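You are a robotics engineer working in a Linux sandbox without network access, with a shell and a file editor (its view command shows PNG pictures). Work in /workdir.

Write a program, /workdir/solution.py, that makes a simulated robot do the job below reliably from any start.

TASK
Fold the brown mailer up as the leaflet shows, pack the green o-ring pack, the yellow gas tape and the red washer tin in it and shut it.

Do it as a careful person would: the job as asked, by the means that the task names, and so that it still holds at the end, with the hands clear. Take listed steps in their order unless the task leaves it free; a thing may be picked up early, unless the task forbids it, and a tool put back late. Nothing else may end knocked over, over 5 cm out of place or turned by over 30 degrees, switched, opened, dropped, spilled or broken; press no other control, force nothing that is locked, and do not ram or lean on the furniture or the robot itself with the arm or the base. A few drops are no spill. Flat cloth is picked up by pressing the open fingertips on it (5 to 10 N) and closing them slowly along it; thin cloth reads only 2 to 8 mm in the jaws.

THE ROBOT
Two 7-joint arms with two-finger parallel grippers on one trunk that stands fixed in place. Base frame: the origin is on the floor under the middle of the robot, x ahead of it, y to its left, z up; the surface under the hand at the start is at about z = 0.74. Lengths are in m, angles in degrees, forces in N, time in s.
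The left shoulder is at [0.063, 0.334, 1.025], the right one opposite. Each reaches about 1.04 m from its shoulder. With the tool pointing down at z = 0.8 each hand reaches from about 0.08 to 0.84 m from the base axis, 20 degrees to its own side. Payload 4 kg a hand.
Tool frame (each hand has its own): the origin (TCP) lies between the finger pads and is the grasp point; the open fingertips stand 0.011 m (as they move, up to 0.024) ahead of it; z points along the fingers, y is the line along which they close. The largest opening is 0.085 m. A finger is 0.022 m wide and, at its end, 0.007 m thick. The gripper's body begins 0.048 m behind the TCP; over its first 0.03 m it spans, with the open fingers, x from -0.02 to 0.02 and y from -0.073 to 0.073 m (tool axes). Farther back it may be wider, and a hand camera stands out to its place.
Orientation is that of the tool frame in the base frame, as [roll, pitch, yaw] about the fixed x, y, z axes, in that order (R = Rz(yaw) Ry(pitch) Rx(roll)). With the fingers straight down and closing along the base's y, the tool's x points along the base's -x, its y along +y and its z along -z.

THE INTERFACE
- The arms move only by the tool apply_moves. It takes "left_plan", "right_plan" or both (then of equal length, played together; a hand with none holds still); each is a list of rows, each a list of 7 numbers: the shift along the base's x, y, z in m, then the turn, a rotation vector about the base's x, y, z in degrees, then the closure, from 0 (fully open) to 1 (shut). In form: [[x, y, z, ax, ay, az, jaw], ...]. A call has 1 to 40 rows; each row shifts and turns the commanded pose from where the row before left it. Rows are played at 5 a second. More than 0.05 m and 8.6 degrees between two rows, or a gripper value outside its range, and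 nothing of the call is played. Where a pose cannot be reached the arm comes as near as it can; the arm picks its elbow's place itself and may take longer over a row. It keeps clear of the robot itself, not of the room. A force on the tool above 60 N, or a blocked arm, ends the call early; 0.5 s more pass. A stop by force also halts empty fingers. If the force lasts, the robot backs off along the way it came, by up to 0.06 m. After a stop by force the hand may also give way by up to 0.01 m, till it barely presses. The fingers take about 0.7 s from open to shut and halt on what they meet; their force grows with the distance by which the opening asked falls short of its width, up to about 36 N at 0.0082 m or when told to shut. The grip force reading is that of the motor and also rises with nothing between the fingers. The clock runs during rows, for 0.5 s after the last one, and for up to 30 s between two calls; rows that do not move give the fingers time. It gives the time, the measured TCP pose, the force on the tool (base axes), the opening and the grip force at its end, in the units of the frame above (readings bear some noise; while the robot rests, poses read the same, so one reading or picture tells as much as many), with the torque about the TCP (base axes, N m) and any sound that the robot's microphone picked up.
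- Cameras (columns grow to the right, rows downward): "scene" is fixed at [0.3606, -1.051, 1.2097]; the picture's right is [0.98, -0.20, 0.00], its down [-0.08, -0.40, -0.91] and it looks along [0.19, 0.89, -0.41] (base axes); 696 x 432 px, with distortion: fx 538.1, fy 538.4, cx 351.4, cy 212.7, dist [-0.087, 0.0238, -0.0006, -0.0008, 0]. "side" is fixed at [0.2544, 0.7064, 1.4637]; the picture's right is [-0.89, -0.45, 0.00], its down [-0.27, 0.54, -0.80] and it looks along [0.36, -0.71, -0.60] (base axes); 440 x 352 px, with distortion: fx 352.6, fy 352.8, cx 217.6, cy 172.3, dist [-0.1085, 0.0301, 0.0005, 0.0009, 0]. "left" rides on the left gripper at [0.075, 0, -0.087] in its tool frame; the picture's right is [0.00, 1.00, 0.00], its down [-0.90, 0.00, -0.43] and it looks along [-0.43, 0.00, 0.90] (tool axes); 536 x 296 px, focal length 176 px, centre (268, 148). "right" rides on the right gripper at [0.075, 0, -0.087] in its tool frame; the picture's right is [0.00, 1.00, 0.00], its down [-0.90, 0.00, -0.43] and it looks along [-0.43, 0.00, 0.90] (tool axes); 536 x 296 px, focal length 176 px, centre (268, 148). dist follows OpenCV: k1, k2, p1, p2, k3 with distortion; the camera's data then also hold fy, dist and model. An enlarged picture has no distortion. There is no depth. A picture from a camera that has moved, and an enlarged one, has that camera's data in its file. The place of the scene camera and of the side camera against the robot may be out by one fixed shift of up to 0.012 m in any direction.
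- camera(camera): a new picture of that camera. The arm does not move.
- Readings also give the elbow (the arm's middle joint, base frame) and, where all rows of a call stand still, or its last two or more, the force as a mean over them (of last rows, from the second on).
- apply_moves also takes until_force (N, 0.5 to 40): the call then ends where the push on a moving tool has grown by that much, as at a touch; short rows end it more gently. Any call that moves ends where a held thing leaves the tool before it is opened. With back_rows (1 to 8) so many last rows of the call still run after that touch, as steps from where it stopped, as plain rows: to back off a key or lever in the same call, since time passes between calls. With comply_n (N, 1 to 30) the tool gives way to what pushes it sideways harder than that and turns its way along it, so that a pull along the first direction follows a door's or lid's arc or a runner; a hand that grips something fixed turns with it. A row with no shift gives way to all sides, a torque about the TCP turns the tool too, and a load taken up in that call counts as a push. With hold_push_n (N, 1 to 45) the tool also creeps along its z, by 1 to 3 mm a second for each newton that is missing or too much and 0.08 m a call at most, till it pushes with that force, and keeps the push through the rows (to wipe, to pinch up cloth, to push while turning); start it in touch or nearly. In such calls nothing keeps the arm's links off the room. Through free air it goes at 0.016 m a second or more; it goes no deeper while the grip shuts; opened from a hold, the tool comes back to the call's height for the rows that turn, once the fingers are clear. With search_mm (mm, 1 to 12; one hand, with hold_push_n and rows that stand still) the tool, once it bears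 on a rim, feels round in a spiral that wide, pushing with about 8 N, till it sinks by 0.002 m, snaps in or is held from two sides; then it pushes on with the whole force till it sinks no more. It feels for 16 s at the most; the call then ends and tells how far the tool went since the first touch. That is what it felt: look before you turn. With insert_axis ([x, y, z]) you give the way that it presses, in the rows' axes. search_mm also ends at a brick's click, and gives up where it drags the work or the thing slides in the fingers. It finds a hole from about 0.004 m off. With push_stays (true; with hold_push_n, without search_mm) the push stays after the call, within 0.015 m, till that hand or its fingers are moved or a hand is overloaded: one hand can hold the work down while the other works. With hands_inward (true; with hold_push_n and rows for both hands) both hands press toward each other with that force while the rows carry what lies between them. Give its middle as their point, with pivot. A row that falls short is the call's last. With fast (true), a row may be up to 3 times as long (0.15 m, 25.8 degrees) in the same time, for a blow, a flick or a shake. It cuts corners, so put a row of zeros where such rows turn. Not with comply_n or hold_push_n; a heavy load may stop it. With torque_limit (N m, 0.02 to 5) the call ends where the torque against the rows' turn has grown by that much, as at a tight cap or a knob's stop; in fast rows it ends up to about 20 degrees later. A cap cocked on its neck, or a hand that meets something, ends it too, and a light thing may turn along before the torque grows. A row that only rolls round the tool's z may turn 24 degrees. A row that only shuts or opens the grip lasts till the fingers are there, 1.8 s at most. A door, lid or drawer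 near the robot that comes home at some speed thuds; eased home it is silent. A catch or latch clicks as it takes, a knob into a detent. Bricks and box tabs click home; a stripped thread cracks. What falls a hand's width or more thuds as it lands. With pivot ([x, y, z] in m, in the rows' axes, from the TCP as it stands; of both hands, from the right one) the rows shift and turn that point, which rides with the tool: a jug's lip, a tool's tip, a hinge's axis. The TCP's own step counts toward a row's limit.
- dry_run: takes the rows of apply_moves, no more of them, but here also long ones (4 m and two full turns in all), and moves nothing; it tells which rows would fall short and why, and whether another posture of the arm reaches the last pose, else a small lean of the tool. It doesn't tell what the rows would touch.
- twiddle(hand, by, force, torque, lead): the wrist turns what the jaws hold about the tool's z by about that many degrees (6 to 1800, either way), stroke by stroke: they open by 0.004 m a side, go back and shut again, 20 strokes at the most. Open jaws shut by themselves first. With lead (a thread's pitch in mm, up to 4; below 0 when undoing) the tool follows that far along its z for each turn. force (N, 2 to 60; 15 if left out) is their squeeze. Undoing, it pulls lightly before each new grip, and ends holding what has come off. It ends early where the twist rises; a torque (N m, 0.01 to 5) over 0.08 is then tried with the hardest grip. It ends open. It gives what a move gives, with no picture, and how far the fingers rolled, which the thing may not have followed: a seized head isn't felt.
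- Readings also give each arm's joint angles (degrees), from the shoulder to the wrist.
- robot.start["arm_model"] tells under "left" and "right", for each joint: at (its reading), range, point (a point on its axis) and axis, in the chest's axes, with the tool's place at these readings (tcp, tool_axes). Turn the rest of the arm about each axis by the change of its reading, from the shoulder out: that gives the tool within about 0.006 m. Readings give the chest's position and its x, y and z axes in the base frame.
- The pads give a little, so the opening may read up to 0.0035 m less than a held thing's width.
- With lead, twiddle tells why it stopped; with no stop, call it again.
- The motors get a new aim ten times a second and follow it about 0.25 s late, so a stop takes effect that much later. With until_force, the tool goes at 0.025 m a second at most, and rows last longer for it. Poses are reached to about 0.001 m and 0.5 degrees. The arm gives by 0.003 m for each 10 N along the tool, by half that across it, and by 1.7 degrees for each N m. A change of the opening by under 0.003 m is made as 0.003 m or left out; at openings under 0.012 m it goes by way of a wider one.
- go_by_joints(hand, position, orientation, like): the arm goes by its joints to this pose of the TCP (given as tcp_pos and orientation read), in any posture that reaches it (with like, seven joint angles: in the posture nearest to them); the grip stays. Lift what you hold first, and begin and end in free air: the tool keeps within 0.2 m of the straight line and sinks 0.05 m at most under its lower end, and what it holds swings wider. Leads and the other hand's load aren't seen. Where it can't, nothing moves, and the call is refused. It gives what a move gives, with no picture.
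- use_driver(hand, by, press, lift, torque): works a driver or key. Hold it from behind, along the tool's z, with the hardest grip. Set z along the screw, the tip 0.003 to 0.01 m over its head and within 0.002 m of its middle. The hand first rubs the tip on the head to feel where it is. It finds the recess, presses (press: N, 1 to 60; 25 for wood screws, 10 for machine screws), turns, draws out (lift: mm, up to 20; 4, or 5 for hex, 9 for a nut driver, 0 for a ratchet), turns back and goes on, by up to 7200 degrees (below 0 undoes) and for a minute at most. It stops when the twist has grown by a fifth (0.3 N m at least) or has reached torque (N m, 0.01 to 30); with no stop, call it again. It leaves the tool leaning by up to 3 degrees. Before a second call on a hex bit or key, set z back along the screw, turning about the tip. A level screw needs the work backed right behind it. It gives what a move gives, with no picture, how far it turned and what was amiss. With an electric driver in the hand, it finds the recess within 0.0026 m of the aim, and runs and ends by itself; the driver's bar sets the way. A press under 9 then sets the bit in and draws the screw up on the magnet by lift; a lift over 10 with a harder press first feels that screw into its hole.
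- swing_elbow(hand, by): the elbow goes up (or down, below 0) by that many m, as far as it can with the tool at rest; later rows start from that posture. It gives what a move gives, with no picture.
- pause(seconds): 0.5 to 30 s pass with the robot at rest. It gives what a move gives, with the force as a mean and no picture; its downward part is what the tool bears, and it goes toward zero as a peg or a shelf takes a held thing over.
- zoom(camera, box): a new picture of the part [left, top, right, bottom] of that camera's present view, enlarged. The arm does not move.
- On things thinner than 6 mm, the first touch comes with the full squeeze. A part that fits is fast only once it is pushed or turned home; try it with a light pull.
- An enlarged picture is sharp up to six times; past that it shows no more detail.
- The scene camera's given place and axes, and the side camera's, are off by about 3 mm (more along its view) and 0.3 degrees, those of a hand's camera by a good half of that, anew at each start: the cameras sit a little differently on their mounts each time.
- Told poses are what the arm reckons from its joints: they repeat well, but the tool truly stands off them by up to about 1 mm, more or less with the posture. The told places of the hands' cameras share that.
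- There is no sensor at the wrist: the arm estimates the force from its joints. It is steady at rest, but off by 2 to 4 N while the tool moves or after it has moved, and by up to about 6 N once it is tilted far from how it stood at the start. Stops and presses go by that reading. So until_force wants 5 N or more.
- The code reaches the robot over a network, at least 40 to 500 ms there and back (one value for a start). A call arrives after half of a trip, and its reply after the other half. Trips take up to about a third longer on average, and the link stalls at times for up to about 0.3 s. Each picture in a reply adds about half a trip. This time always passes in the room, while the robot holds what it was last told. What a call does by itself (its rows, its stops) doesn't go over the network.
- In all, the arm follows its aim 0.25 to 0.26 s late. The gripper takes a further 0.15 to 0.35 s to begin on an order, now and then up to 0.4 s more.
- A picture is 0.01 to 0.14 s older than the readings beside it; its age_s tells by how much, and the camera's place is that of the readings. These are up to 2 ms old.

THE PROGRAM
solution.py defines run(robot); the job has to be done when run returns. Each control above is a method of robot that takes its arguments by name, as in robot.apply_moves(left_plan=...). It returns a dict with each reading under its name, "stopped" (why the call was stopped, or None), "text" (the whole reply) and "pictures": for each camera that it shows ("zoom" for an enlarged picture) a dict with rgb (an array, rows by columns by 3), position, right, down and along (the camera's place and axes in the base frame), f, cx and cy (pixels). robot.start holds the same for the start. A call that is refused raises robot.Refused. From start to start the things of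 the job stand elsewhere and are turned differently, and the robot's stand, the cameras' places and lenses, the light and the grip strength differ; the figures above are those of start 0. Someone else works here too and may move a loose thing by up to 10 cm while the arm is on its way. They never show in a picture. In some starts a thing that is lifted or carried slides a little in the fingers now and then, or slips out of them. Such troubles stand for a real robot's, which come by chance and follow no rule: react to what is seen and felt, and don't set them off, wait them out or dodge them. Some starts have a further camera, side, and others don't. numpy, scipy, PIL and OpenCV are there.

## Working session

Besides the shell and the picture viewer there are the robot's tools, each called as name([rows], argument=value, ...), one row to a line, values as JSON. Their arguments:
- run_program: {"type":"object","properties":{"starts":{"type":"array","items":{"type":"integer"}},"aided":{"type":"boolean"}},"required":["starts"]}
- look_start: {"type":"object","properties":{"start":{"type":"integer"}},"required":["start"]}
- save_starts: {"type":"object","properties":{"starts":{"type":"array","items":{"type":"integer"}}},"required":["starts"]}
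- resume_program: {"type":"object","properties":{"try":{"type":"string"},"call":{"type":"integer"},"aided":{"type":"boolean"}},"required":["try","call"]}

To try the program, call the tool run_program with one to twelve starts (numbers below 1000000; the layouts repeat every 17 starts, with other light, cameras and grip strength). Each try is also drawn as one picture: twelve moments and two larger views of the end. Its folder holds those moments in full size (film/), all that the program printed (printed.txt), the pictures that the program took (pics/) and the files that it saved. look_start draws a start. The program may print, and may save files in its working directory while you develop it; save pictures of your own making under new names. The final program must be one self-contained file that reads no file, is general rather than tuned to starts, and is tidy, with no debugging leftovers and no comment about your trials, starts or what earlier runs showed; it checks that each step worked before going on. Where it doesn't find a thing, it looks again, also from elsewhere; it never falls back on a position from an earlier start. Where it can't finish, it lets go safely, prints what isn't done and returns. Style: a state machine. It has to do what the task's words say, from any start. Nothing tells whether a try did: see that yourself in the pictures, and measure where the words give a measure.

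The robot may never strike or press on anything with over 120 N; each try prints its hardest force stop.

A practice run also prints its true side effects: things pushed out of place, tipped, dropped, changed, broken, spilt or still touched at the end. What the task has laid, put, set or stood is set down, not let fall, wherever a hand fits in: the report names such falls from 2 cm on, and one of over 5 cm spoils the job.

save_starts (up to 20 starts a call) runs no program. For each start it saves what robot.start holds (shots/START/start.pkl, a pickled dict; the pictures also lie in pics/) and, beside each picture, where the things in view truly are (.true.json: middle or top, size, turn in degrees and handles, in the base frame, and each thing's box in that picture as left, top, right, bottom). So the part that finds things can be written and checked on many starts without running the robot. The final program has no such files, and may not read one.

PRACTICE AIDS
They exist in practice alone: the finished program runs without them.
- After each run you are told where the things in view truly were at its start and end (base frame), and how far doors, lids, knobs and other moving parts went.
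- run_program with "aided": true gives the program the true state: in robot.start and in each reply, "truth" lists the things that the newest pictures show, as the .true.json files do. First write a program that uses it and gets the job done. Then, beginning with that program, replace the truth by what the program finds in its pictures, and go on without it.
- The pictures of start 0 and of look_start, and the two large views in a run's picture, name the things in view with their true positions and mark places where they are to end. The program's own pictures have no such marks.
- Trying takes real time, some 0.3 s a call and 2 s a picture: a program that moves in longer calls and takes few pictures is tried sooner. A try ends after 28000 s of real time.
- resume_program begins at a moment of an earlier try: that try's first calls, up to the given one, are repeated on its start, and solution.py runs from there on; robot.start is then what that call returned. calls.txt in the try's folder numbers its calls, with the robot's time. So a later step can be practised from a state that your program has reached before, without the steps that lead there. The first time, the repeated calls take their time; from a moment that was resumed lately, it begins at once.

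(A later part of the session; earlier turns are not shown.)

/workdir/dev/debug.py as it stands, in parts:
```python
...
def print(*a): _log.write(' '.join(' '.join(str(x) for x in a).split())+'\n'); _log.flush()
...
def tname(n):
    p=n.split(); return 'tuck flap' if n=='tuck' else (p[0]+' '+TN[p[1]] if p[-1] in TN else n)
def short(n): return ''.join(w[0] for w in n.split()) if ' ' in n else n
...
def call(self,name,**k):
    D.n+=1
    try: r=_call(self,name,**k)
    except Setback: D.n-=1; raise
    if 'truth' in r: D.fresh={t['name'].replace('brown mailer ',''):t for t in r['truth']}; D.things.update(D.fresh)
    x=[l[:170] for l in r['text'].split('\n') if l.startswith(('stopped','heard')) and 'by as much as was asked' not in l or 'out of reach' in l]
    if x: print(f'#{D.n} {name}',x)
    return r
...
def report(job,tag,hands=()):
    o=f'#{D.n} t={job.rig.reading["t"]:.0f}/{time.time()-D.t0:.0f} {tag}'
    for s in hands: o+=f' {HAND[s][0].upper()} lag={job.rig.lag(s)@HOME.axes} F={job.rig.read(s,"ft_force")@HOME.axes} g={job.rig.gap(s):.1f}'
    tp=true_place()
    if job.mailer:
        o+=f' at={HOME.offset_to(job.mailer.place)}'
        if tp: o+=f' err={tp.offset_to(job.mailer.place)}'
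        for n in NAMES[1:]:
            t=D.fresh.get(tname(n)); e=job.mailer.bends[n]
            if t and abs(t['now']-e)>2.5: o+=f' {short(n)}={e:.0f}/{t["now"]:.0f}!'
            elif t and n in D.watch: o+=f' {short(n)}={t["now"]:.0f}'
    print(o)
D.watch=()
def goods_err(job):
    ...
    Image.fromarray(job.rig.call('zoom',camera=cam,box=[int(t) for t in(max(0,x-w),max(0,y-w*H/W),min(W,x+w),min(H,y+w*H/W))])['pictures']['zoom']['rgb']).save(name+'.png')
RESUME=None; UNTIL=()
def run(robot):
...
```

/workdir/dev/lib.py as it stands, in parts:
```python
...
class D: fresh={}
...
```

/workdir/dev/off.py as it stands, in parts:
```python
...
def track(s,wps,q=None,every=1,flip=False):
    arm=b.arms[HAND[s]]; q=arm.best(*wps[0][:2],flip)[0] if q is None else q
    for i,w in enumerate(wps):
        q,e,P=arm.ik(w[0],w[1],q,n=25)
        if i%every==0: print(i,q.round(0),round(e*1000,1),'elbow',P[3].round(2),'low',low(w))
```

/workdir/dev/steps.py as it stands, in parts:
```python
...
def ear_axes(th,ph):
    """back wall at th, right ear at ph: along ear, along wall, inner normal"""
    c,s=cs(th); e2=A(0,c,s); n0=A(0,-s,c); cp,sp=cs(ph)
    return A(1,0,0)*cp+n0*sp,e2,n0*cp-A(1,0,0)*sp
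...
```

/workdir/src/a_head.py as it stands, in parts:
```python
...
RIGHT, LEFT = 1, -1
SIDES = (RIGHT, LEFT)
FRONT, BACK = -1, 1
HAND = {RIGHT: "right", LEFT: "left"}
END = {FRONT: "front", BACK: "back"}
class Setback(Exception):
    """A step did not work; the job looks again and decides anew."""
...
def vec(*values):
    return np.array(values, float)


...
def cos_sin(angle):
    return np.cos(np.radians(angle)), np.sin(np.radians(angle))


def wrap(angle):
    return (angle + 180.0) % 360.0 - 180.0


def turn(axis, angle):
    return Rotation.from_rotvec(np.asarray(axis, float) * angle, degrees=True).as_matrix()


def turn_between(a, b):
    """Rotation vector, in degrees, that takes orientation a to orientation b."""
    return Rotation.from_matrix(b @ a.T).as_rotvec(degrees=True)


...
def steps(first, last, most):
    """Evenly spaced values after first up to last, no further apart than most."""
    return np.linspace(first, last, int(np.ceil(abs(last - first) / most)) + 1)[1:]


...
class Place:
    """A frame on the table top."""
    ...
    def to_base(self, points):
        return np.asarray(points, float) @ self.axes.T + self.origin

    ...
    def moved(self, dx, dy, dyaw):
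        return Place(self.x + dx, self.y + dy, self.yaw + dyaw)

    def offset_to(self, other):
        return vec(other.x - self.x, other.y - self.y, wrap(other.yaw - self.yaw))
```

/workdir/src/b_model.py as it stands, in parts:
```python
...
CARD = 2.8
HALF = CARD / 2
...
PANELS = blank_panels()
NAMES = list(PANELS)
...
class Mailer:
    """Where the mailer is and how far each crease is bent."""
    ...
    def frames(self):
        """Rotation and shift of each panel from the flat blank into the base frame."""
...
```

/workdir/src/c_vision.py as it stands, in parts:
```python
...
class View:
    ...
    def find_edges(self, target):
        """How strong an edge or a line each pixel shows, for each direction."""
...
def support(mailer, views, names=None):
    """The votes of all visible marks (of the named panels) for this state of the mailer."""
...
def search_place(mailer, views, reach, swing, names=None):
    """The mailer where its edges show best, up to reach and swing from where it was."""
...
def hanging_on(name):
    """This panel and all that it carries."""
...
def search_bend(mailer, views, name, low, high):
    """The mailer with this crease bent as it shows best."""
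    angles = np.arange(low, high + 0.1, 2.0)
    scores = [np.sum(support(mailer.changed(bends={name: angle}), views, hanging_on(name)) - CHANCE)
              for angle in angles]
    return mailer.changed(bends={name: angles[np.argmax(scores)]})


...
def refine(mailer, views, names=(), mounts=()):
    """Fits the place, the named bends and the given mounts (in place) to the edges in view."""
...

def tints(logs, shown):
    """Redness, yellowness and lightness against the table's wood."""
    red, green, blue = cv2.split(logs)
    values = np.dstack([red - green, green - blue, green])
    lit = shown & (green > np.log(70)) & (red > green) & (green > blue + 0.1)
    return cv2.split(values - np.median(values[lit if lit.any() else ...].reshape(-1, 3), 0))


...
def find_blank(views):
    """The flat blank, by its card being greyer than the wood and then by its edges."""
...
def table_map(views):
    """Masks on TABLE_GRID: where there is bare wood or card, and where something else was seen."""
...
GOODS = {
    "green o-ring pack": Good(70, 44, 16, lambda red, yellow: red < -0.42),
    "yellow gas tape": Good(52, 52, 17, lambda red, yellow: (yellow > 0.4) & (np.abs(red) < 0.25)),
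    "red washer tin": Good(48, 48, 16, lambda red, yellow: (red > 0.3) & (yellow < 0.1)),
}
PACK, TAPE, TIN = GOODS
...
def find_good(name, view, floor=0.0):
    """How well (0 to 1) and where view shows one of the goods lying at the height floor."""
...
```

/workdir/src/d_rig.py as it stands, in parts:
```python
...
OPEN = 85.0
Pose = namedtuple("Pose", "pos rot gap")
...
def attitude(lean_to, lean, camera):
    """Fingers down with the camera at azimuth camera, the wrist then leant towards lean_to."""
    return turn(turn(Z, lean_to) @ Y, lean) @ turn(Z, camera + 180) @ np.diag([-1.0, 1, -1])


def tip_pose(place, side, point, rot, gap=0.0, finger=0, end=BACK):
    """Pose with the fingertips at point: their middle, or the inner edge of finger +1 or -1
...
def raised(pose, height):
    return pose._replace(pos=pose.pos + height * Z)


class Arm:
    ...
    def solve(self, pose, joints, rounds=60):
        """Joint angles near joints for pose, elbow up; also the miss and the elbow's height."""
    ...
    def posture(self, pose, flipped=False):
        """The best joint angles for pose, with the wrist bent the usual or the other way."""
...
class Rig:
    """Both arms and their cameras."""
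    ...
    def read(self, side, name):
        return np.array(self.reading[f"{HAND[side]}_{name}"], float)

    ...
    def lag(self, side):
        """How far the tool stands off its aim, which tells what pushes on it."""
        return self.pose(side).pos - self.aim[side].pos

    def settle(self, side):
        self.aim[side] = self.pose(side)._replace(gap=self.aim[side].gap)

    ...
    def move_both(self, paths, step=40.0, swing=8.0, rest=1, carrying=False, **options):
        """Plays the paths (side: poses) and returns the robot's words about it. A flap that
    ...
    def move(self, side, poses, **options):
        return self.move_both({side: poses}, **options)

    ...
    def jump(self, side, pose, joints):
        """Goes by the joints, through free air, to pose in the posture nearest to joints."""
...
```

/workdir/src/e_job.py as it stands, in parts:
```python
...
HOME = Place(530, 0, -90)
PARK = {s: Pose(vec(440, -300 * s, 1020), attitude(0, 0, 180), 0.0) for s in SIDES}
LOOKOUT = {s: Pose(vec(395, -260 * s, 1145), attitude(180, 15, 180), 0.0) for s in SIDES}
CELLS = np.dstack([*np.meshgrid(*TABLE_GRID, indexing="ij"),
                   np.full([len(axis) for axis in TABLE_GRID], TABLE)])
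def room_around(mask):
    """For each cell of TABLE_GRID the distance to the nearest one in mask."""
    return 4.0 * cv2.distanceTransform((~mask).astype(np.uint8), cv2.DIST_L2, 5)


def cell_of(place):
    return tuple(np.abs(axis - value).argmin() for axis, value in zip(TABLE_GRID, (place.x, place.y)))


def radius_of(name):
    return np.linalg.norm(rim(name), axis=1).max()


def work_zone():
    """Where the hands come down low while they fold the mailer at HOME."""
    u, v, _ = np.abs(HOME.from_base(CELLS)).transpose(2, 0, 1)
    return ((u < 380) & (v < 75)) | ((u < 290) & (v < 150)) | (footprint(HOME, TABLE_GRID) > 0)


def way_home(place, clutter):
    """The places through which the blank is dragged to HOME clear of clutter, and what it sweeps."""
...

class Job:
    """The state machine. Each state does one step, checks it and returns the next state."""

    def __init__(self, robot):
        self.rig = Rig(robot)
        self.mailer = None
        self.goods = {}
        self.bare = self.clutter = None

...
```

View /tmp/v.png

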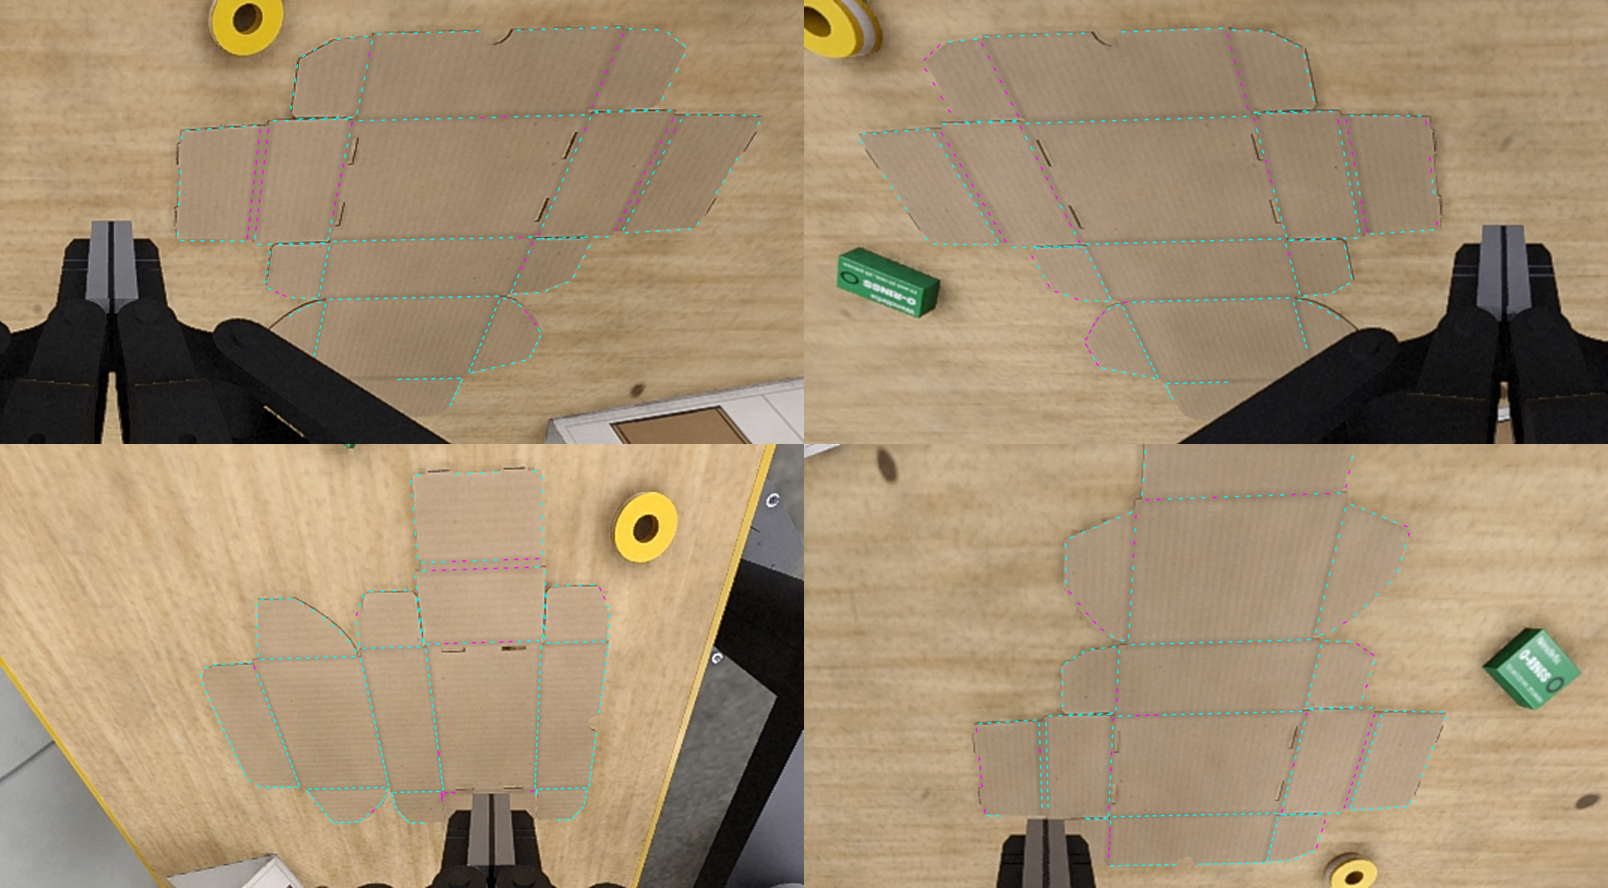

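```bash
cd /workdir/src; python3 - <<'E'
s=open('e_job.py').read()
s=s[:s.index('class Job:')]
s+='''def ear_axes(wall, ear):
    """For the right back ear: the directions out along it, up its wall and off its inner face."""
    (cw, sw), (ce, se) = cos_sin(wall), cos_sin(ear)
    inward = vec(0, -sw, cw)
    return X * ce + inward * se, vec(0, cw, sw), inward * ce - X * se


def flap_sweep(angle, radius):
    """Where a finger's pad lies on a flap bent by angle: beyond its crease, and off the panel."""
    c, s = cos_sin(angle)
    return radius * c + HALF * s, radius * s - HALF * c - np.interp(angle, (75, 105), (7, 0))


EAR_ROOT = vec(95, 59, HALF)
LID_HINGE = vec(0, 59, 70.4)
WING_GRIP, WING_HEIGHT = attitude(0, 80, 180), 76
BERTHS = {PACK: (0, -24), TAPE: (20, 29), TIN: (-22, 29)}


class GiveUp(Exception):
    """A step has failed too often."""


class Job:
    """The state machine. Each state does one step, checks it and returns the next state."""

    def __init__(self, robot):
        self.rig = Rig(robot)
        self.mailer = None
        self.unsure = {}
        self.goods = {}
        self.bare = self.clutter = None
        self.tries = {}
        self.locked = []
        self.packed = []

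    def attempt(self, what, most):
        self.tries[what] = self.tries.get(what, 0) + 1
        if self.tries[what] > most:
            raise GiveUp(f"could not {what}")

    def note(self, tag, *sides):
        pass

    # ---- moves and looks that all states share

    def tip(self, side, point, rot, gap=0.0, finger=0, end=BACK):
        return tip_pose(self.mailer.place, side, point, rot, gap, finger, end)

    def reorient(self, side, pose, flipped=False):
        """At the parking place, takes up the posture from which a straight move leads to pose."""
        rig, arm = self.rig, self.rig.arms[side]
        if np.linalg.norm(rig.aim[side].pos - PARK[side].pos) > 3:
            rig.move(side, [rig.aim[side]._replace(pos=PARK[side].pos)], rest=0)
        ready = pose._replace(pos=PARK[side].pos)
        joints = arm.solve(ready, arm.posture(pose, flipped)[0])[0]
        if np.abs(joints - rig.read(side, "joint angles")).max() > 25:
            rig.jump(side, ready, joints)
        rig.move(side, [ready], rest=0)

    def park(self, *sides):
        for side in sides:
            aim = self.rig.aim[side]
            if (np.linalg.norm(aim.pos - PARK[side].pos) > 1 or aim.gap > 0
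                    or np.linalg.norm(turn_between(aim.rot, PARK[side].rot)) > 1):
                self.reorient(side, PARK[side])

    def close_views(self, sides=SIDES):
        rots, shifts = self.mailer.frames()
        outline = np.vstack([panel.outline @ rot.T + shift
                             for panel, rot, shift in zip(PANELS.values(), rots, shifts)])
        views = [self.rig.view(side, outline) for side in sides]
        for view in views:
            view.find_edges(self.mailer.place.origin)
        return views

    def expect(self, name, bend, low, high):
        """Notes how a crease should come out of a step, and how it might."""
        self.mailer.bends[name], self.unsure[name] = bend, (low, high)

    def look(self, sides=SIDES):
        """Parks these hands and measures the mailer anew with their cameras."""
        self.park(*sides)
        self.mailer, quality = track(self.mailer, self.close_views(sides), self.unsure)
        self.note(f"look {quality:.2f}")
        self.unsure = {}

    def hold_floor(self, side, spot, camera, gap, force):
        """Presses that hand's fingertips on the floor panel and leaves them there."""
        def over(height):
            return self.tip(side, (*spot, CARD + height), attitude(0, 0, camera), gap)

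        self.reorient(side, over(100))
        self.rig.move(side, [over(170), over(100)])
        self.look([-side])
        self.rig.move(side, [over(100), over(5)])
        self.rig.move(side, [self.rig.aim[side]], rest=6, hold_push_n=force, push_stays=True)
        self.note("hold", side)

    def let_go_of_floor(self, side):
        self.rig.settle(side)
        self.rig.move(side, [raised(self.rig.aim[side], 170)])

    # ---- finding things and making room

    def survey(self):
        """Finds the blank and the goods, from further places if need be."""
        self.goods = {}
        for shift in ((0, 0, 0), (90, 0, 0), (0, 130, -40), (60, -90, -60)):
            self.rig.move_both({s: [LOOKOUT[s]._replace(pos=LOOKOUT[s].pos + vec(1, -s, 1) * shift)]
                                for s in SIDES}, rest=2)
            views = [self.rig.view(side) for side in SIDES]
            self.mailer = find_blank(views)
            self.bare, self.clutter = table_map(views)
            for name in GOODS:
                match, place = max((find_good(name, view) for view in views), key=lambda f: f[0])
                if match > 0.65:
                    self.goods[name] = place
            votes = support(self.mailer, views)
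            if len(votes) > 200 and votes.mean() > 0.5 and len(self.goods) == len(GOODS):
                return self.make_room
        raise Setback("the blank or one of the goods is not to be seen")

    def make_room(self):
        """Moves one of the goods out of the way of the blank and the hands, or else the blank."""
        clutter = self.clutter & (CELLS[..., 0] > 460)
        for place in self.goods.values():
            clutter &= np.linalg.norm(CELLS - place.origin, axis=2) > 60
        stops, swept = way_home(self.mailer.place, clutter)
        room = room_around(swept | work_zone())
        for name, place in self.goods.items():
            if room[cell_of(place)] < radius_of(name) + 5:
                self.attempt(f"move the {name} aside", 5)
                self.put_aside(name, room)
                self.park(*SIDES)
                return self.survey
        if is_near(self.mailer.place, HOME):
            return self.calibrate
        self.attempt("square the blank to the robot", 10)
        for stop in stops:
            if not is_near(self.mailer.place, stop):
                self.drag(stop)
        return self.survey

    def drag(self, goal):
        """Presses both hands' fingertips on the blank and slides it to goal."""
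        rig, start = self.rig, self.mailer.place
        way = start.offset_to(goal)
        hands = Place(start.x, start.y, -90 - way[2] / 2)

        def press(side, share, height=0.0):
            return tip_pose(hands.moved(*(share * way)), side, (115, 0, CARD + height),
                            attitude(0, 0, 255))

        rig.move_both({s: [press(s, 0, 60), press(s, 0, 4)] for s in SIDES})
        rig.move_both({s: [rig.aim[s]] for s in SIDES}, rest=8, hold_push_n=8)
        depth = {s: rig.aim[s].pos[2] - press(s, 0).pos[2] for s in SIDES}
        give = 5 / (np.hypot(*way[:2]) + 115 * np.radians(abs(way[2])))
        rig.move_both({s: [press(s, share, depth[s]) for share in steps(0, 1 + give, 0.1)]
                       for s in SIDES}, step=12, swing=5, rest=2, hold_push_n=8)
        rig.move_both({s: [press(s, 1, depth[s]), press(s, 1, 60)] for s in SIDES})
        self.mailer = Mailer(goal)
        self.note("drag")

    def calibrate(self):
        """Looks at the flat blank from opposite sides to learn how the cameras are mounted."""
        self.park(*SIDES)
        views = self.close_views()
        for side in SIDES:
            across = tip_pose(HOME, side, (170, 100, 300), attitude(0, 0, 90))
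            self.reorient(side, across)
            self.rig.move(side, [across], rest=2)
            views += self.close_views([side])
        self.mailer = refine(search_place(self.mailer, views, 10, 2), views)
        if support(self.mailer, views).mean() < 0.45:
            return self.survey
        self.mailer = refine(self.mailer, views, mounts=list(self.rig.mounts.values()))
        return self.lift_ears

    # ---- handling the goods

    def reachable(self, side, poses):
        """Whether the arm can go through these poses without changing its posture."""
        arm = self.rig.arms[side]
        joints, miss = arm.posture(poses[0])
        for last, pose in zip(poses, poses[1:]):
            spin = turn_between(last.rot, pose.rot)
            for share in (0.25, 0.5, 0.75, 1):
                between = Pose(last.pos + share * (pose.pos - last.pos), turn(spin, share) @ last.rot, 0)
                joints, more, _ = arm.solve(between, joints, 20)
                cramped = np.minimum(joints - arm.low, arm.high - joints).min() < 6
                miss = max(miss, more + 10 * cramped)
        return miss < 1.5

    def choose_grip(self, name, side, leans, widths, onward):
        """The handiest grip on one of the goods from which onward(grip) can be reached."""
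        place, good = self.goods[name], GOODS[name]
        others = [(other.origin, radius_of(n)) for n, other in self.goods.items() if n != name]
        options = []
        for width in widths:
            if name == PACK:
                headings = place.yaw + 90 * (width == good.length) + vec(0, 180)
            else:
                headings = np.arange(0, 360, 20)
            for heading in headings:
                frame = Place(place.x, place.y, heading)
                fingers = frame.to_base([(0, s * (width / 2 + 13), 0) for s in (1, -1)])
                room = min([12] + [np.linalg.norm(fingers - p, axis=1).min() - r - 12 for p, r in others])
                for lean in leans:
                    grip = tip_pose(frame, RIGHT, (0, 0, 3.5 + abs(lean) / 8), attitude(0, lean, 0), width)
                    cost = abs(wrap(heading - 180)) / 30 + 20 * leans.index(lean) - 3 * room
                    options.append((cost, len(options), grip))
        for _, _, grip in sorted(options):
            if self.reachable(side, [raised(grip, 70), grip, *onward(grip)]):
                return grip
        return None

    def pick(self, name, side, leans, widths, onward):
        """Looks at one of the goods from close above, grips it and returns that grip."""
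        rig = self.rig
        for _ in range(4):
            grip, believed = self.choose_grip(name, side, leans, widths, onward), self.goods[name]
            if grip is None:
                return None
            wide = min(grip.gap + 18, OPEN)
            self.reorient(side, raised(grip, 70)._replace(gap=OPEN))
            rig.move(side, [raised(grip, 160)._replace(gap=OPEN)], rest=0)
            for height in (70, 32):
                rig.move(side, [raised(grip, height)._replace(gap=OPEN)], rest=2)
                match, place = find_good(name, rig.view(side))
                self.note(f"{name} {match:.2f}")
                if match < 0.6:
                    raise Setback(f"the {name} is not where it was")
                self.goods[name] = place
                off = believed.offset_to(place) * (1, 1, 0) + (0, 0, 0.5 * (name == PACK)) * wrap(
                    2 * (place.yaw - believed.yaw)) * np.ones(3)
                if np.hypot(*off[:2]) > 20 or abs(off[2]) > 15:
                    rig.move(side, [raised(rig.aim[side], 100)])
                    break
                grip = Pose(grip.pos + vec(*off[:2], 0), turn(Z, off[2]) @ grip.rot, grip.gap)
                believed = place
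            else:
                rig.move(side, [raised(grip, 24)._replace(gap=wide)], rest=2)
                words = rig.move(side, [grip._replace(gap=wide)], step=6, until_force=12)
                if rig.pose(side).pos[2] > grip.pos[2] + 3:
                    raise Setback(f"a finger came down on the {name}")
                rig.grip(side, grip.gap - 6, rest=5)
                self.note("gripped", side)
                return grip
        raise Setback(f"the {name} does not stay in its place")

    def carry(self, name, side, poses, **options):
        """Moves the hand that holds one of the goods, and checks that it still does."""
        gap = self.rig.aim[side].gap
        self.rig.move(side, [pose._replace(gap=gap) for pose in poses], carrying=True, **options)
        self.note("carried", side)
        if self.rig.gap(side) < gap + 1.5:
            raise Setback(f"the {name} is not in the hand")

    def set_down(self, name, side, pose):
        self.carry(name, side, [raised(pose, 10)], step=15)
        self.rig.move(side, [raised(pose, -2)._replace(gap=self.rig.aim[side].gap)], step=4, until_force=6)
        self.rig.grip(side, min(pose.gap + 7, OPEN))
        self.note("set down", side)

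    def put_aside(self, name, room):
        """Moves one of the goods, just above the table, to the nearest place with enough room."""
        place, size = self.goods[name], radius_of(name)
        side = RIGHT if place.y < 0 else LEFT
        reach = np.linalg.norm((CELLS - self.rig.arms[side].points[1])[..., :2], axis=2)
        lack = (np.maximum(size + 25 - room, 0) + 3 * np.maximum(size + 20 - room_around(~self.bare), 0)
                + np.maximum(np.abs(reach - 520) - 130, 0) + np.maximum(side * CELLS[..., 1] + 150, 0))
        for other, there in self.goods.items():
            if other != name:
                lack += 2 * np.maximum(size + radius_of(other) + 35
                                       - np.linalg.norm(CELLS - there.origin, axis=2), 0)
        cost = 10 * lack + np.linalg.norm(CELLS - place.origin, axis=2)
        spot = CELLS[np.unravel_index(cost.argmin(), cost.shape)]

        def onward(grip):
            return [raised(grip, 22), raised(grip._replace(pos=grip.pos + spot - self.goods[name].origin), 22)]

        grip = self.pick(name, side, (0, 18, -18), {GOODS[name].width, GOODS[name].length}, onward)
        if grip is None:
            raise GiveUp(f"the {name} is out of reach")
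        way = onward(grip)
        self.carry(name, side, way[:1], step=10)
        self.carry(name, side, way[1:], step=25)
        self.set_down(name, side, raised(way[1], -22))
        self.rig.move(side, [raised(self.rig.aim[side], 120)])
        self.goods[name] = Place(*spot[:2], self.goods[name].yaw)

    # ---- folding the tray

    def pad_lift(self, side, end, hinge, edge, v, top, camera):
        """Raises a panel that lies flat: the pad of the outer, open finger presses on its cut
        edge, towards the crease at u = hinge, and swings it up by friction."""
        rig = self.rig
        outer = np.sign(attitude(0, 0, camera)[0, 1])

        def pad(u, w, lean=5):
            return self.tip(side, (u, v, w), attitude(0, lean, camera), OPEN, outer, end)

        self.reorient(side, pad(edge + 6, 80))
        rig.move(side, [pad(edge + 6, 80), pad(edge + 6, 6)])
        rig.move(side, [pad(edge + 6, -4)], step=2, rest=0, until_force=5)
        table = rig.pose(side).pos[2] - pad(0, 0).pos[2] - 0.2
        rig.move(side, [pad(edge + 6, table), pad(edge - 5, table)], step=3)
        self.note(f"preload {table:.1f}", side)
        radius = edge - hinge - 5
        angles = np.r_[np.arange(2, 12, 2), np.arange(13, top + 1, 4)]
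        rig.move(side, [pad(hinge + radius * c, table + radius * s, np.interp(a, (8, top), (5, 25)))
                        for a, c, s in zip(angles, *cos_sin(angles))])
        self.note("lifted", side)
        return pad

    def lift_ears(self):
        """Bends the right ears up a little: they are the handles of the front and back walls."""
        bends = self.mailer.bends
        ends = [end for end in (BACK, FRONT)
                if bends[f"{END[end]} wall"] < 20 and bends[f"right {END[end]} ear"] < 22]
        if not ends:
            return self.raise_walls
        self.attempt("lift the ears off the table", 4)
        self.hold_floor(LEFT, (20, 0), 90, OPEN, 25)
        for end in ends:
            self.expect(f"right {END[end]} ear", 36, 0, 70)
            pad = self.pad_lift(RIGHT, end, 95, 150, 88, 77, 90 * end)
            self.rig.move(RIGHT, [pad(125, 62, 25), pad(170, 70, 25), pad(180, 100, 25)])
        self.let_go_of_floor(LEFT)
        self.look()
        return self.lift_ears

    def raise_walls(self):
        """Pinches a wall's ear and bends the wall far over, so that it springs back to upright."""
        rig, bends = self.rig, self.mailer.bends
        ends = [end for end in (BACK, FRONT) if bends[f"{END[end]} wall"] < 70]
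        if not ends:
            return self.fold_ears
        end, name = ends[0], END[ends[0]]
        wall, ear = bends[f"{name} wall"], bends[f"right {name} ear"]
        if wall < 20 and ear < 22:
            return self.lift_ears
        self.attempt(f"raise the {name} wall", 4)

        def pinch(angle, gap=0.0, out=0.0):
            tilt = ear if angle == wall else np.interp(angle, (0, 60, 90, 125, 140, 150, 160, 170),
                                                       (min(ear, 40), 18, 5, -8, -18, -36, -55, -70))
            along, up, _ = ear_axes(angle, tilt)
            rot = np.c_[up, np.cross(-along, up), -along]
            rot = turn(rot[:, 1], 22) @ rot
            point = EAR_ROOT + 28 * along + 34 * up - out * rot[:, 2]
            return self.tip(RIGHT, point, rot, gap, end=end)

        outside = raised(pinch(wall, 26, 100), 80)
        self.reorient(RIGHT, outside, flipped=True)
        rig.move(RIGHT, [outside, pinch(wall, 26, 45)], rest=0)
        rig.move(RIGHT, [pinch(wall, 26)], step=20)
        rig.grip(RIGHT, 0, rest=5)
        self.note("pinched", RIGHT)
        self.expect(f"{name} wall", 90, 0, 120)
        for side in SIDES:
            self.expect(f"{HAND[side]} {name} ear", -10, -50, 50)
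        self.expect("lid", bends["lid"], -20, 20)
        reached = wall
        for goal in (140, 150, 155, 160, 165):
            rig.move(RIGHT, [pinch(angle) for angle in steps(reached, goal, 5)], rest=2)
            reached = goal
            if rig.read(RIGHT, "ft_force")[2] > 20:
                break
        self.note(f"over {reached}", RIGHT)
        rig.move(RIGHT, [pinch(angle) for angle in steps(reached, 92, 5)], rest=2)
        rig.grip(RIGHT, 22)
        rig.move(RIGHT, [pinch(92, 22, 60), raised(pinch(92, 22, 140), 70)])
        self.look()
        return self.raise_walls

    def fold_ears(self):
        """Sweeps the ears of one side far inwards, so that they spring back to square."""
        rig = self.rig
        todo = [(side, end) for side in SIDES for end in (FRONT, BACK)
                if self.mailer.bends[f"{HAND[side]} {END[end]} ear"] < 72]
        if not todo:
            return self.straighten_walls
        side, reach_in = todo[0][0], attitude(0, 50, 270)
        self.attempt(f"fold the {HAND[side]} ears in", 4)
        self.hold_floor(-side, (12, -5), 270, OPEN, 20)
        self.reorient(side, self.tip(side, (235, -115, 130), reach_in))
        rig.move(side, [self.tip(side, (235, -60, 130), reach_in)], rest=0)
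        for end in [end for s, end in todo if s == side]:
            name = f"{HAND[side]} {END[end]} ear"
            wall, first = self.mailer.bends[f"{END[end]} wall"], -35

            def behind(angle, off=0):
                along, up, inward = ear_axes(wall, angle)
                off += HALF + np.abs(cos_sin(angle)) @ (11, 4.5)
                point = (EAR_ROOT + 38 * along + 13 * up - off * inward) * (1, end, 1)
                swerve = np.interp(angle, (90, 150), (0, -12)) if end == BACK else 0
                return self.tip(side, point, attitude(swerve, 50, 270))

            self.expect(name, 87, -40, 110)
            self.expect(f"{END[end]} wall", wall - 4, 60, 104)
            rig.move(side, [self.tip(side, (200, 115 * end, 50), reach_in),
                            self.tip(side, (175, 115 * end, 20), reach_in), behind(first, 6)])
            self.note("behind", side)
            rig.move(side, [behind(angle) for angle in steps(first, 170, 10)], step=10)
            self.note("swept", side)
            rig.move(side, [behind(angle) for angle in steps(170, 80, 10)]
                     + [self.tip(side, (135, 20 * end, 25), reach_in),
                        self.tip(side, (190, 20 * end, 35), reach_in)], step=20)
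        rig.move(side, [self.tip(side, (250, 0, 150), reach_in)])
        self.let_go_of_floor(-side)
        self.look()
        return self.fold_ears

    def straighten_walls(self):
        """Pushes the front and the back wall upright again, for the sides to fit between them."""
        rig = self.rig
        ends = [end for end in (FRONT, BACK) if self.mailer.bends[f"{END[end]} wall"] < 87.5]
        if not ends:
            return self.roll_sides
        self.attempt("stand the front and back walls upright", 4)
        top = 92 + 3 * self.tries["stand the front and back walls upright"]
        self.hold_floor(LEFT, (20, -12), 270, OPEN, 20)
        for end in ends:
            rot = attitude(10, 70, 90) if end == BACK else attitude(-20, 45, 270)
            name = f"{END[end]} wall"
            first = min(self.mailer.bends[name] - 5, 70)

            def outside(angle, off=0, u=78):
                c, s = cos_sin(angle)
                return self.tip(RIGHT, (u, end * (59 + 52 * c + (10.4 + off) * s),
                                        HALF + 52 * s - (10 + off) * c), rot)

            away = [self.tip(RIGHT, (230, 120 * end, 150), rot), self.tip(RIGHT, (170, 120 * end, 70), rot)]
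            self.expect(name, 90, 60, 104)
            self.reorient(RIGHT, away[0])
            rig.move(RIGHT, away + [outside(first, 8, 110), outside(first, 8), outside(first)])
            rig.move(RIGHT, [outside(85), outside(top)], step=4, rest=3)
            self.note("nudged", RIGHT)
            rig.move(RIGHT, [outside(85), outside(75)], step=5)
            rig.move(RIGHT, away[::-1])
        self.let_go_of_floor(LEFT)
        self.look()
        return self.straighten_walls

    def roll_sides(self):
        """Raises a side, rolls its inner wall over the ears and presses the tabs into the slots."""
        rig, todo = self.rig, [side for side in SIDES if side not in self.locked]
        if not todo:
            return self.pack
        side, v, camera = todo[0], -8, 270
        outer, top, inner = (f"{HAND[side]} {part}" for part in ("outer", "top", "inner"))
        self.attempt(f"lock the {HAND[side]} side wall", 1)
        self.hold_floor(-side, (70, -13), 0, 0.0, 22)
        finger = np.sign(attitude(0, 0, camera)[0, 1])

        def under(u, w, lean, gap=OPEN):
            return self.tip(side, (u, v, w), attitude(0, lean, camera), gap, finger)

        def over(u, w, gap):
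            return self.tip(side, (u, v, w), attitude(0, 0, camera), gap, -finger)

        def astride(w, gap, lean=0, v=v):
            return self.tip(side, (94.2, v, w), attitude(270, lean, camera), gap)

        self.pad_lift(side, BACK, 170.5, 240, v, 81, camera)
        rig.move(side, [under(200, 75, 25), under(255, 75, 35), under(255, 13, 64)])
        self.note("free", side)
        self.expect(outer, 90, 0, 96)
        self.expect(top, 85, 0, 100)
        self.expect(inner, 95, 0, 110)
        angles = np.arange(16, 105, 8)
        rig.move(side, [under(204, 13, 64)] + [under(98 + 97 * c, HALF + 97 * s, np.interp(a, (10, 25), (64, 70)))
                                               for a, c, s in zip(angles, *cos_sin(angles))], step=15)
        self.note("raised", side)
        rig.move(side, [under(75, 96, 70, gap) for gap in steps(OPEN, 0, 12)], rest=2)
        rig.move(side, [under(66, 95, 50, 0), under(60, 91, 25, 0), under(58, 84, 0, 0)], step=10)
        self.note("over", side)
        rig.move(side, [over(58, 84, gap) for gap in steps(0, 70, 10)], rest=2)
        rig.move(side, [over(54, 68, 64), over(54, 58, 52)], step=5, rest=2)
        self.note("level", side)
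        rig.move(side, [over(56, 48, 47), over(60, 40, 42)], step=5, rest=2)
        self.note("down", side)
        words = rig.move(side, [under(102, 28, 0, 38), under(102, 7, 0, 38)], step=10)
        self.note("low", side)
        words += rig.move(side, [under(100, 7, 0, gap) for gap in (32, 26, 20, 16, 12)])
        words += rig.move(side, [astride(7, 0)], rest=4)
        self.note("shut", side)
        if words.count("click") < 2:
            rig.move(side, [astride(7, 14)], rest=2)
            rig.move(side, [astride(20, 14), astride(20, 14, 22, 10)])
            words += rig.move(side, [astride(-2, 14, 22, 10)], step=6, rest=2)
            words += rig.grip(side, 0, rest=3)
            self.note("palm", side)
            words += rig.grip(side, 24)
            rig.move(side, [astride(30, 24, 22, 10)])
        else:
            rig.grip(side, 30)
        rig.move(side, [astride(150, 28)])
        self.let_go_of_floor(-side)
        self.look()
        if words.count("click") >= 2:
            self.locked.append(side)
        return self.roll_sides

    def pack(self):
        return None


def run(robot):
    job = Job(robot)
    state = job.survey
    while state:
        state = state()
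'''
s=s.replace('''def radius_of(name):''','''def is_near(place, goal):
    return np.all(np.abs(place.offset_to(goal)) < (7, 10, 2.5))


def radius_of(name):''')
open('e_job.py','w').write(s)
s=open('c_vision.py').read()
s=s.replace('''def tints(''','''def track(mailer, views, unsure):
    """The mailer as views show it, and how well; unsure has the ranges of newly bent creases."""
    loose = {name for crease in unsure for name in hanging_on(crease)}
    steady = [name for name in NAMES if name not in loose]
    fits = []
    for reach, swing in ((20, 5), (110, 24)):
        fit = search_place(mailer, views, reach, swing, steady)
        fit = refine(search_place(fit, views, 8, 2, steady), views)
        for name in NAMES:
            if name in unsure:
                fit = search_bend(fit, views, name, *unsure[name])
        fit = refine(fit, views, [name for name in NAMES if name in unsure or abs(fit.bends[name]) > 5])
        fits.append((fit, support(fit, views).mean()))
        if fits[-1][1] > 0.55:
            break
    return max(fits, key=lambda f: f[1])


def tints(''')
open('c_vision.py','w').write(s)
s=open('../dev/debug.py').read()
s=s.replace("RESUME=None;","""def note(self,tag,*sides): report(self,'  '+tag,sides)
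Job.note=note
RESUME=None;""")
s=s.replace("""        o+=f' at={HOME.offset_to(job.mailer.place)}'
        if tp: o+=f' err={tp.offset_to(job.mailer.place)}'
        for n in NAMES[1:]:
            t=D.fresh.get(tname(n)); e=job.mailer.bends[n]
            if t and abs(t['now']-e)>2.5: o+=f' {short(n)}={e:.0f}/{t["now"]:.0f}!'
            elif t and n in D.watch: o+=f' {short(n)}={t["now"]:.0f}'
""","""        looked='look' in tag or '->' in tag
        if looked: o+=f' at={HOME.offset_to(job.mailer.place).round()}'
        if tp and (looked or np.abs(tp.offset_to(job.mailer.place)).max()>2): o+=f' err={tp.offset_to(job.mailer.place)}'
        for n in NAMES[1:]:
            t=D.seen.get(tname(n)) if 'look' in tag else D.fresh.get(tname(n)); e=job.mailer.bends[n]
            if 'look' in tag:
                if t and (abs(t['now']-e)>3 or n in job.unsure): o+=f' {short(n)}={e:.0f}/{t["now"]:.0f}'+'!'*(abs(t['now']-e)>4)
                elif n in job.unsure: o+=f' {short(n)}={e:.0f}/?'
            elif t and abs(t['now']-D.last.get(n,0))>1.5: o+=f' {short(n)}={t["now"]:.0f}'
            if t: D.last[n]=t['now']
""").replace("D.watch=()","D.last={}; D.seen={}")
s=s.replace("D.things.update(D.fresh)\n","D.things.update(D.fresh); D.seen={**(D.seen if name in('zoom','camera') else {}),**D.fresh}\n")
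s=s.replace("""o+=f' {HAND[s][0].upper()} lag={job.rig.lag(s)@HOME.axes} F={job.rig.read(s,"ft_force")@HOME.axes} g={job.rig.gap(s):.1f}'""","""o+=f' {HAND[s][0].upper()} lag={job.rig.lag(s)@HOME.axes} F={(job.rig.read(s,"ft_force")@HOME.axes).round().astype(int)} g={job.rig.gap(s):.1f}'""")
s=s.replace("""o=f'#{D.n} t={job.rig.reading["t"]:.0f}/{time.time()-D.t0:.0f} {tag}'""","""o=f'#{D.n} {tag}'+(f' t={job.rig.reading["t"]:.0f}' if '->' in tag else '')""")
open('../dev/debug.py','w').write(s)
E
cd ..; cat > dev/t3.py <<'E'
exec(open('/workdir/dev/lib.py').read())
def old(th,ph,beta=22):
    e1,e2,n=ear_axes(th,ph); cb,sb=cos_sin(beta); z=-(cb*e1+sb*e2); x=-sb*e1+cb*e2
    return np.c_[x,np.cross(z,x),z]
along,up,_=ear_axes(40,20); rot=np.c_[up,np.cross(-along,up),-along]
print(old(40,20)); print(turn(rot[:,1],22)@rot); print(turn(rot[:,1],-22)@rot)
E
python3 dev/t3.py
```

```text
[[-0.35  0.34 -0.87]
 [ 0.79  0.6  -0.08]
 [ 0.5  -0.72 -0.48]]
[[ 0.35  0.34 -0.87]
 [ 0.63  0.6   0.49]
 [ 0.69 -0.72 -0.  ]]
[[-0.35  0.34 -0.87]
 [ 0.79  0.6  -0.08]
 [ 0.5  -0.72 -0.48]]
```

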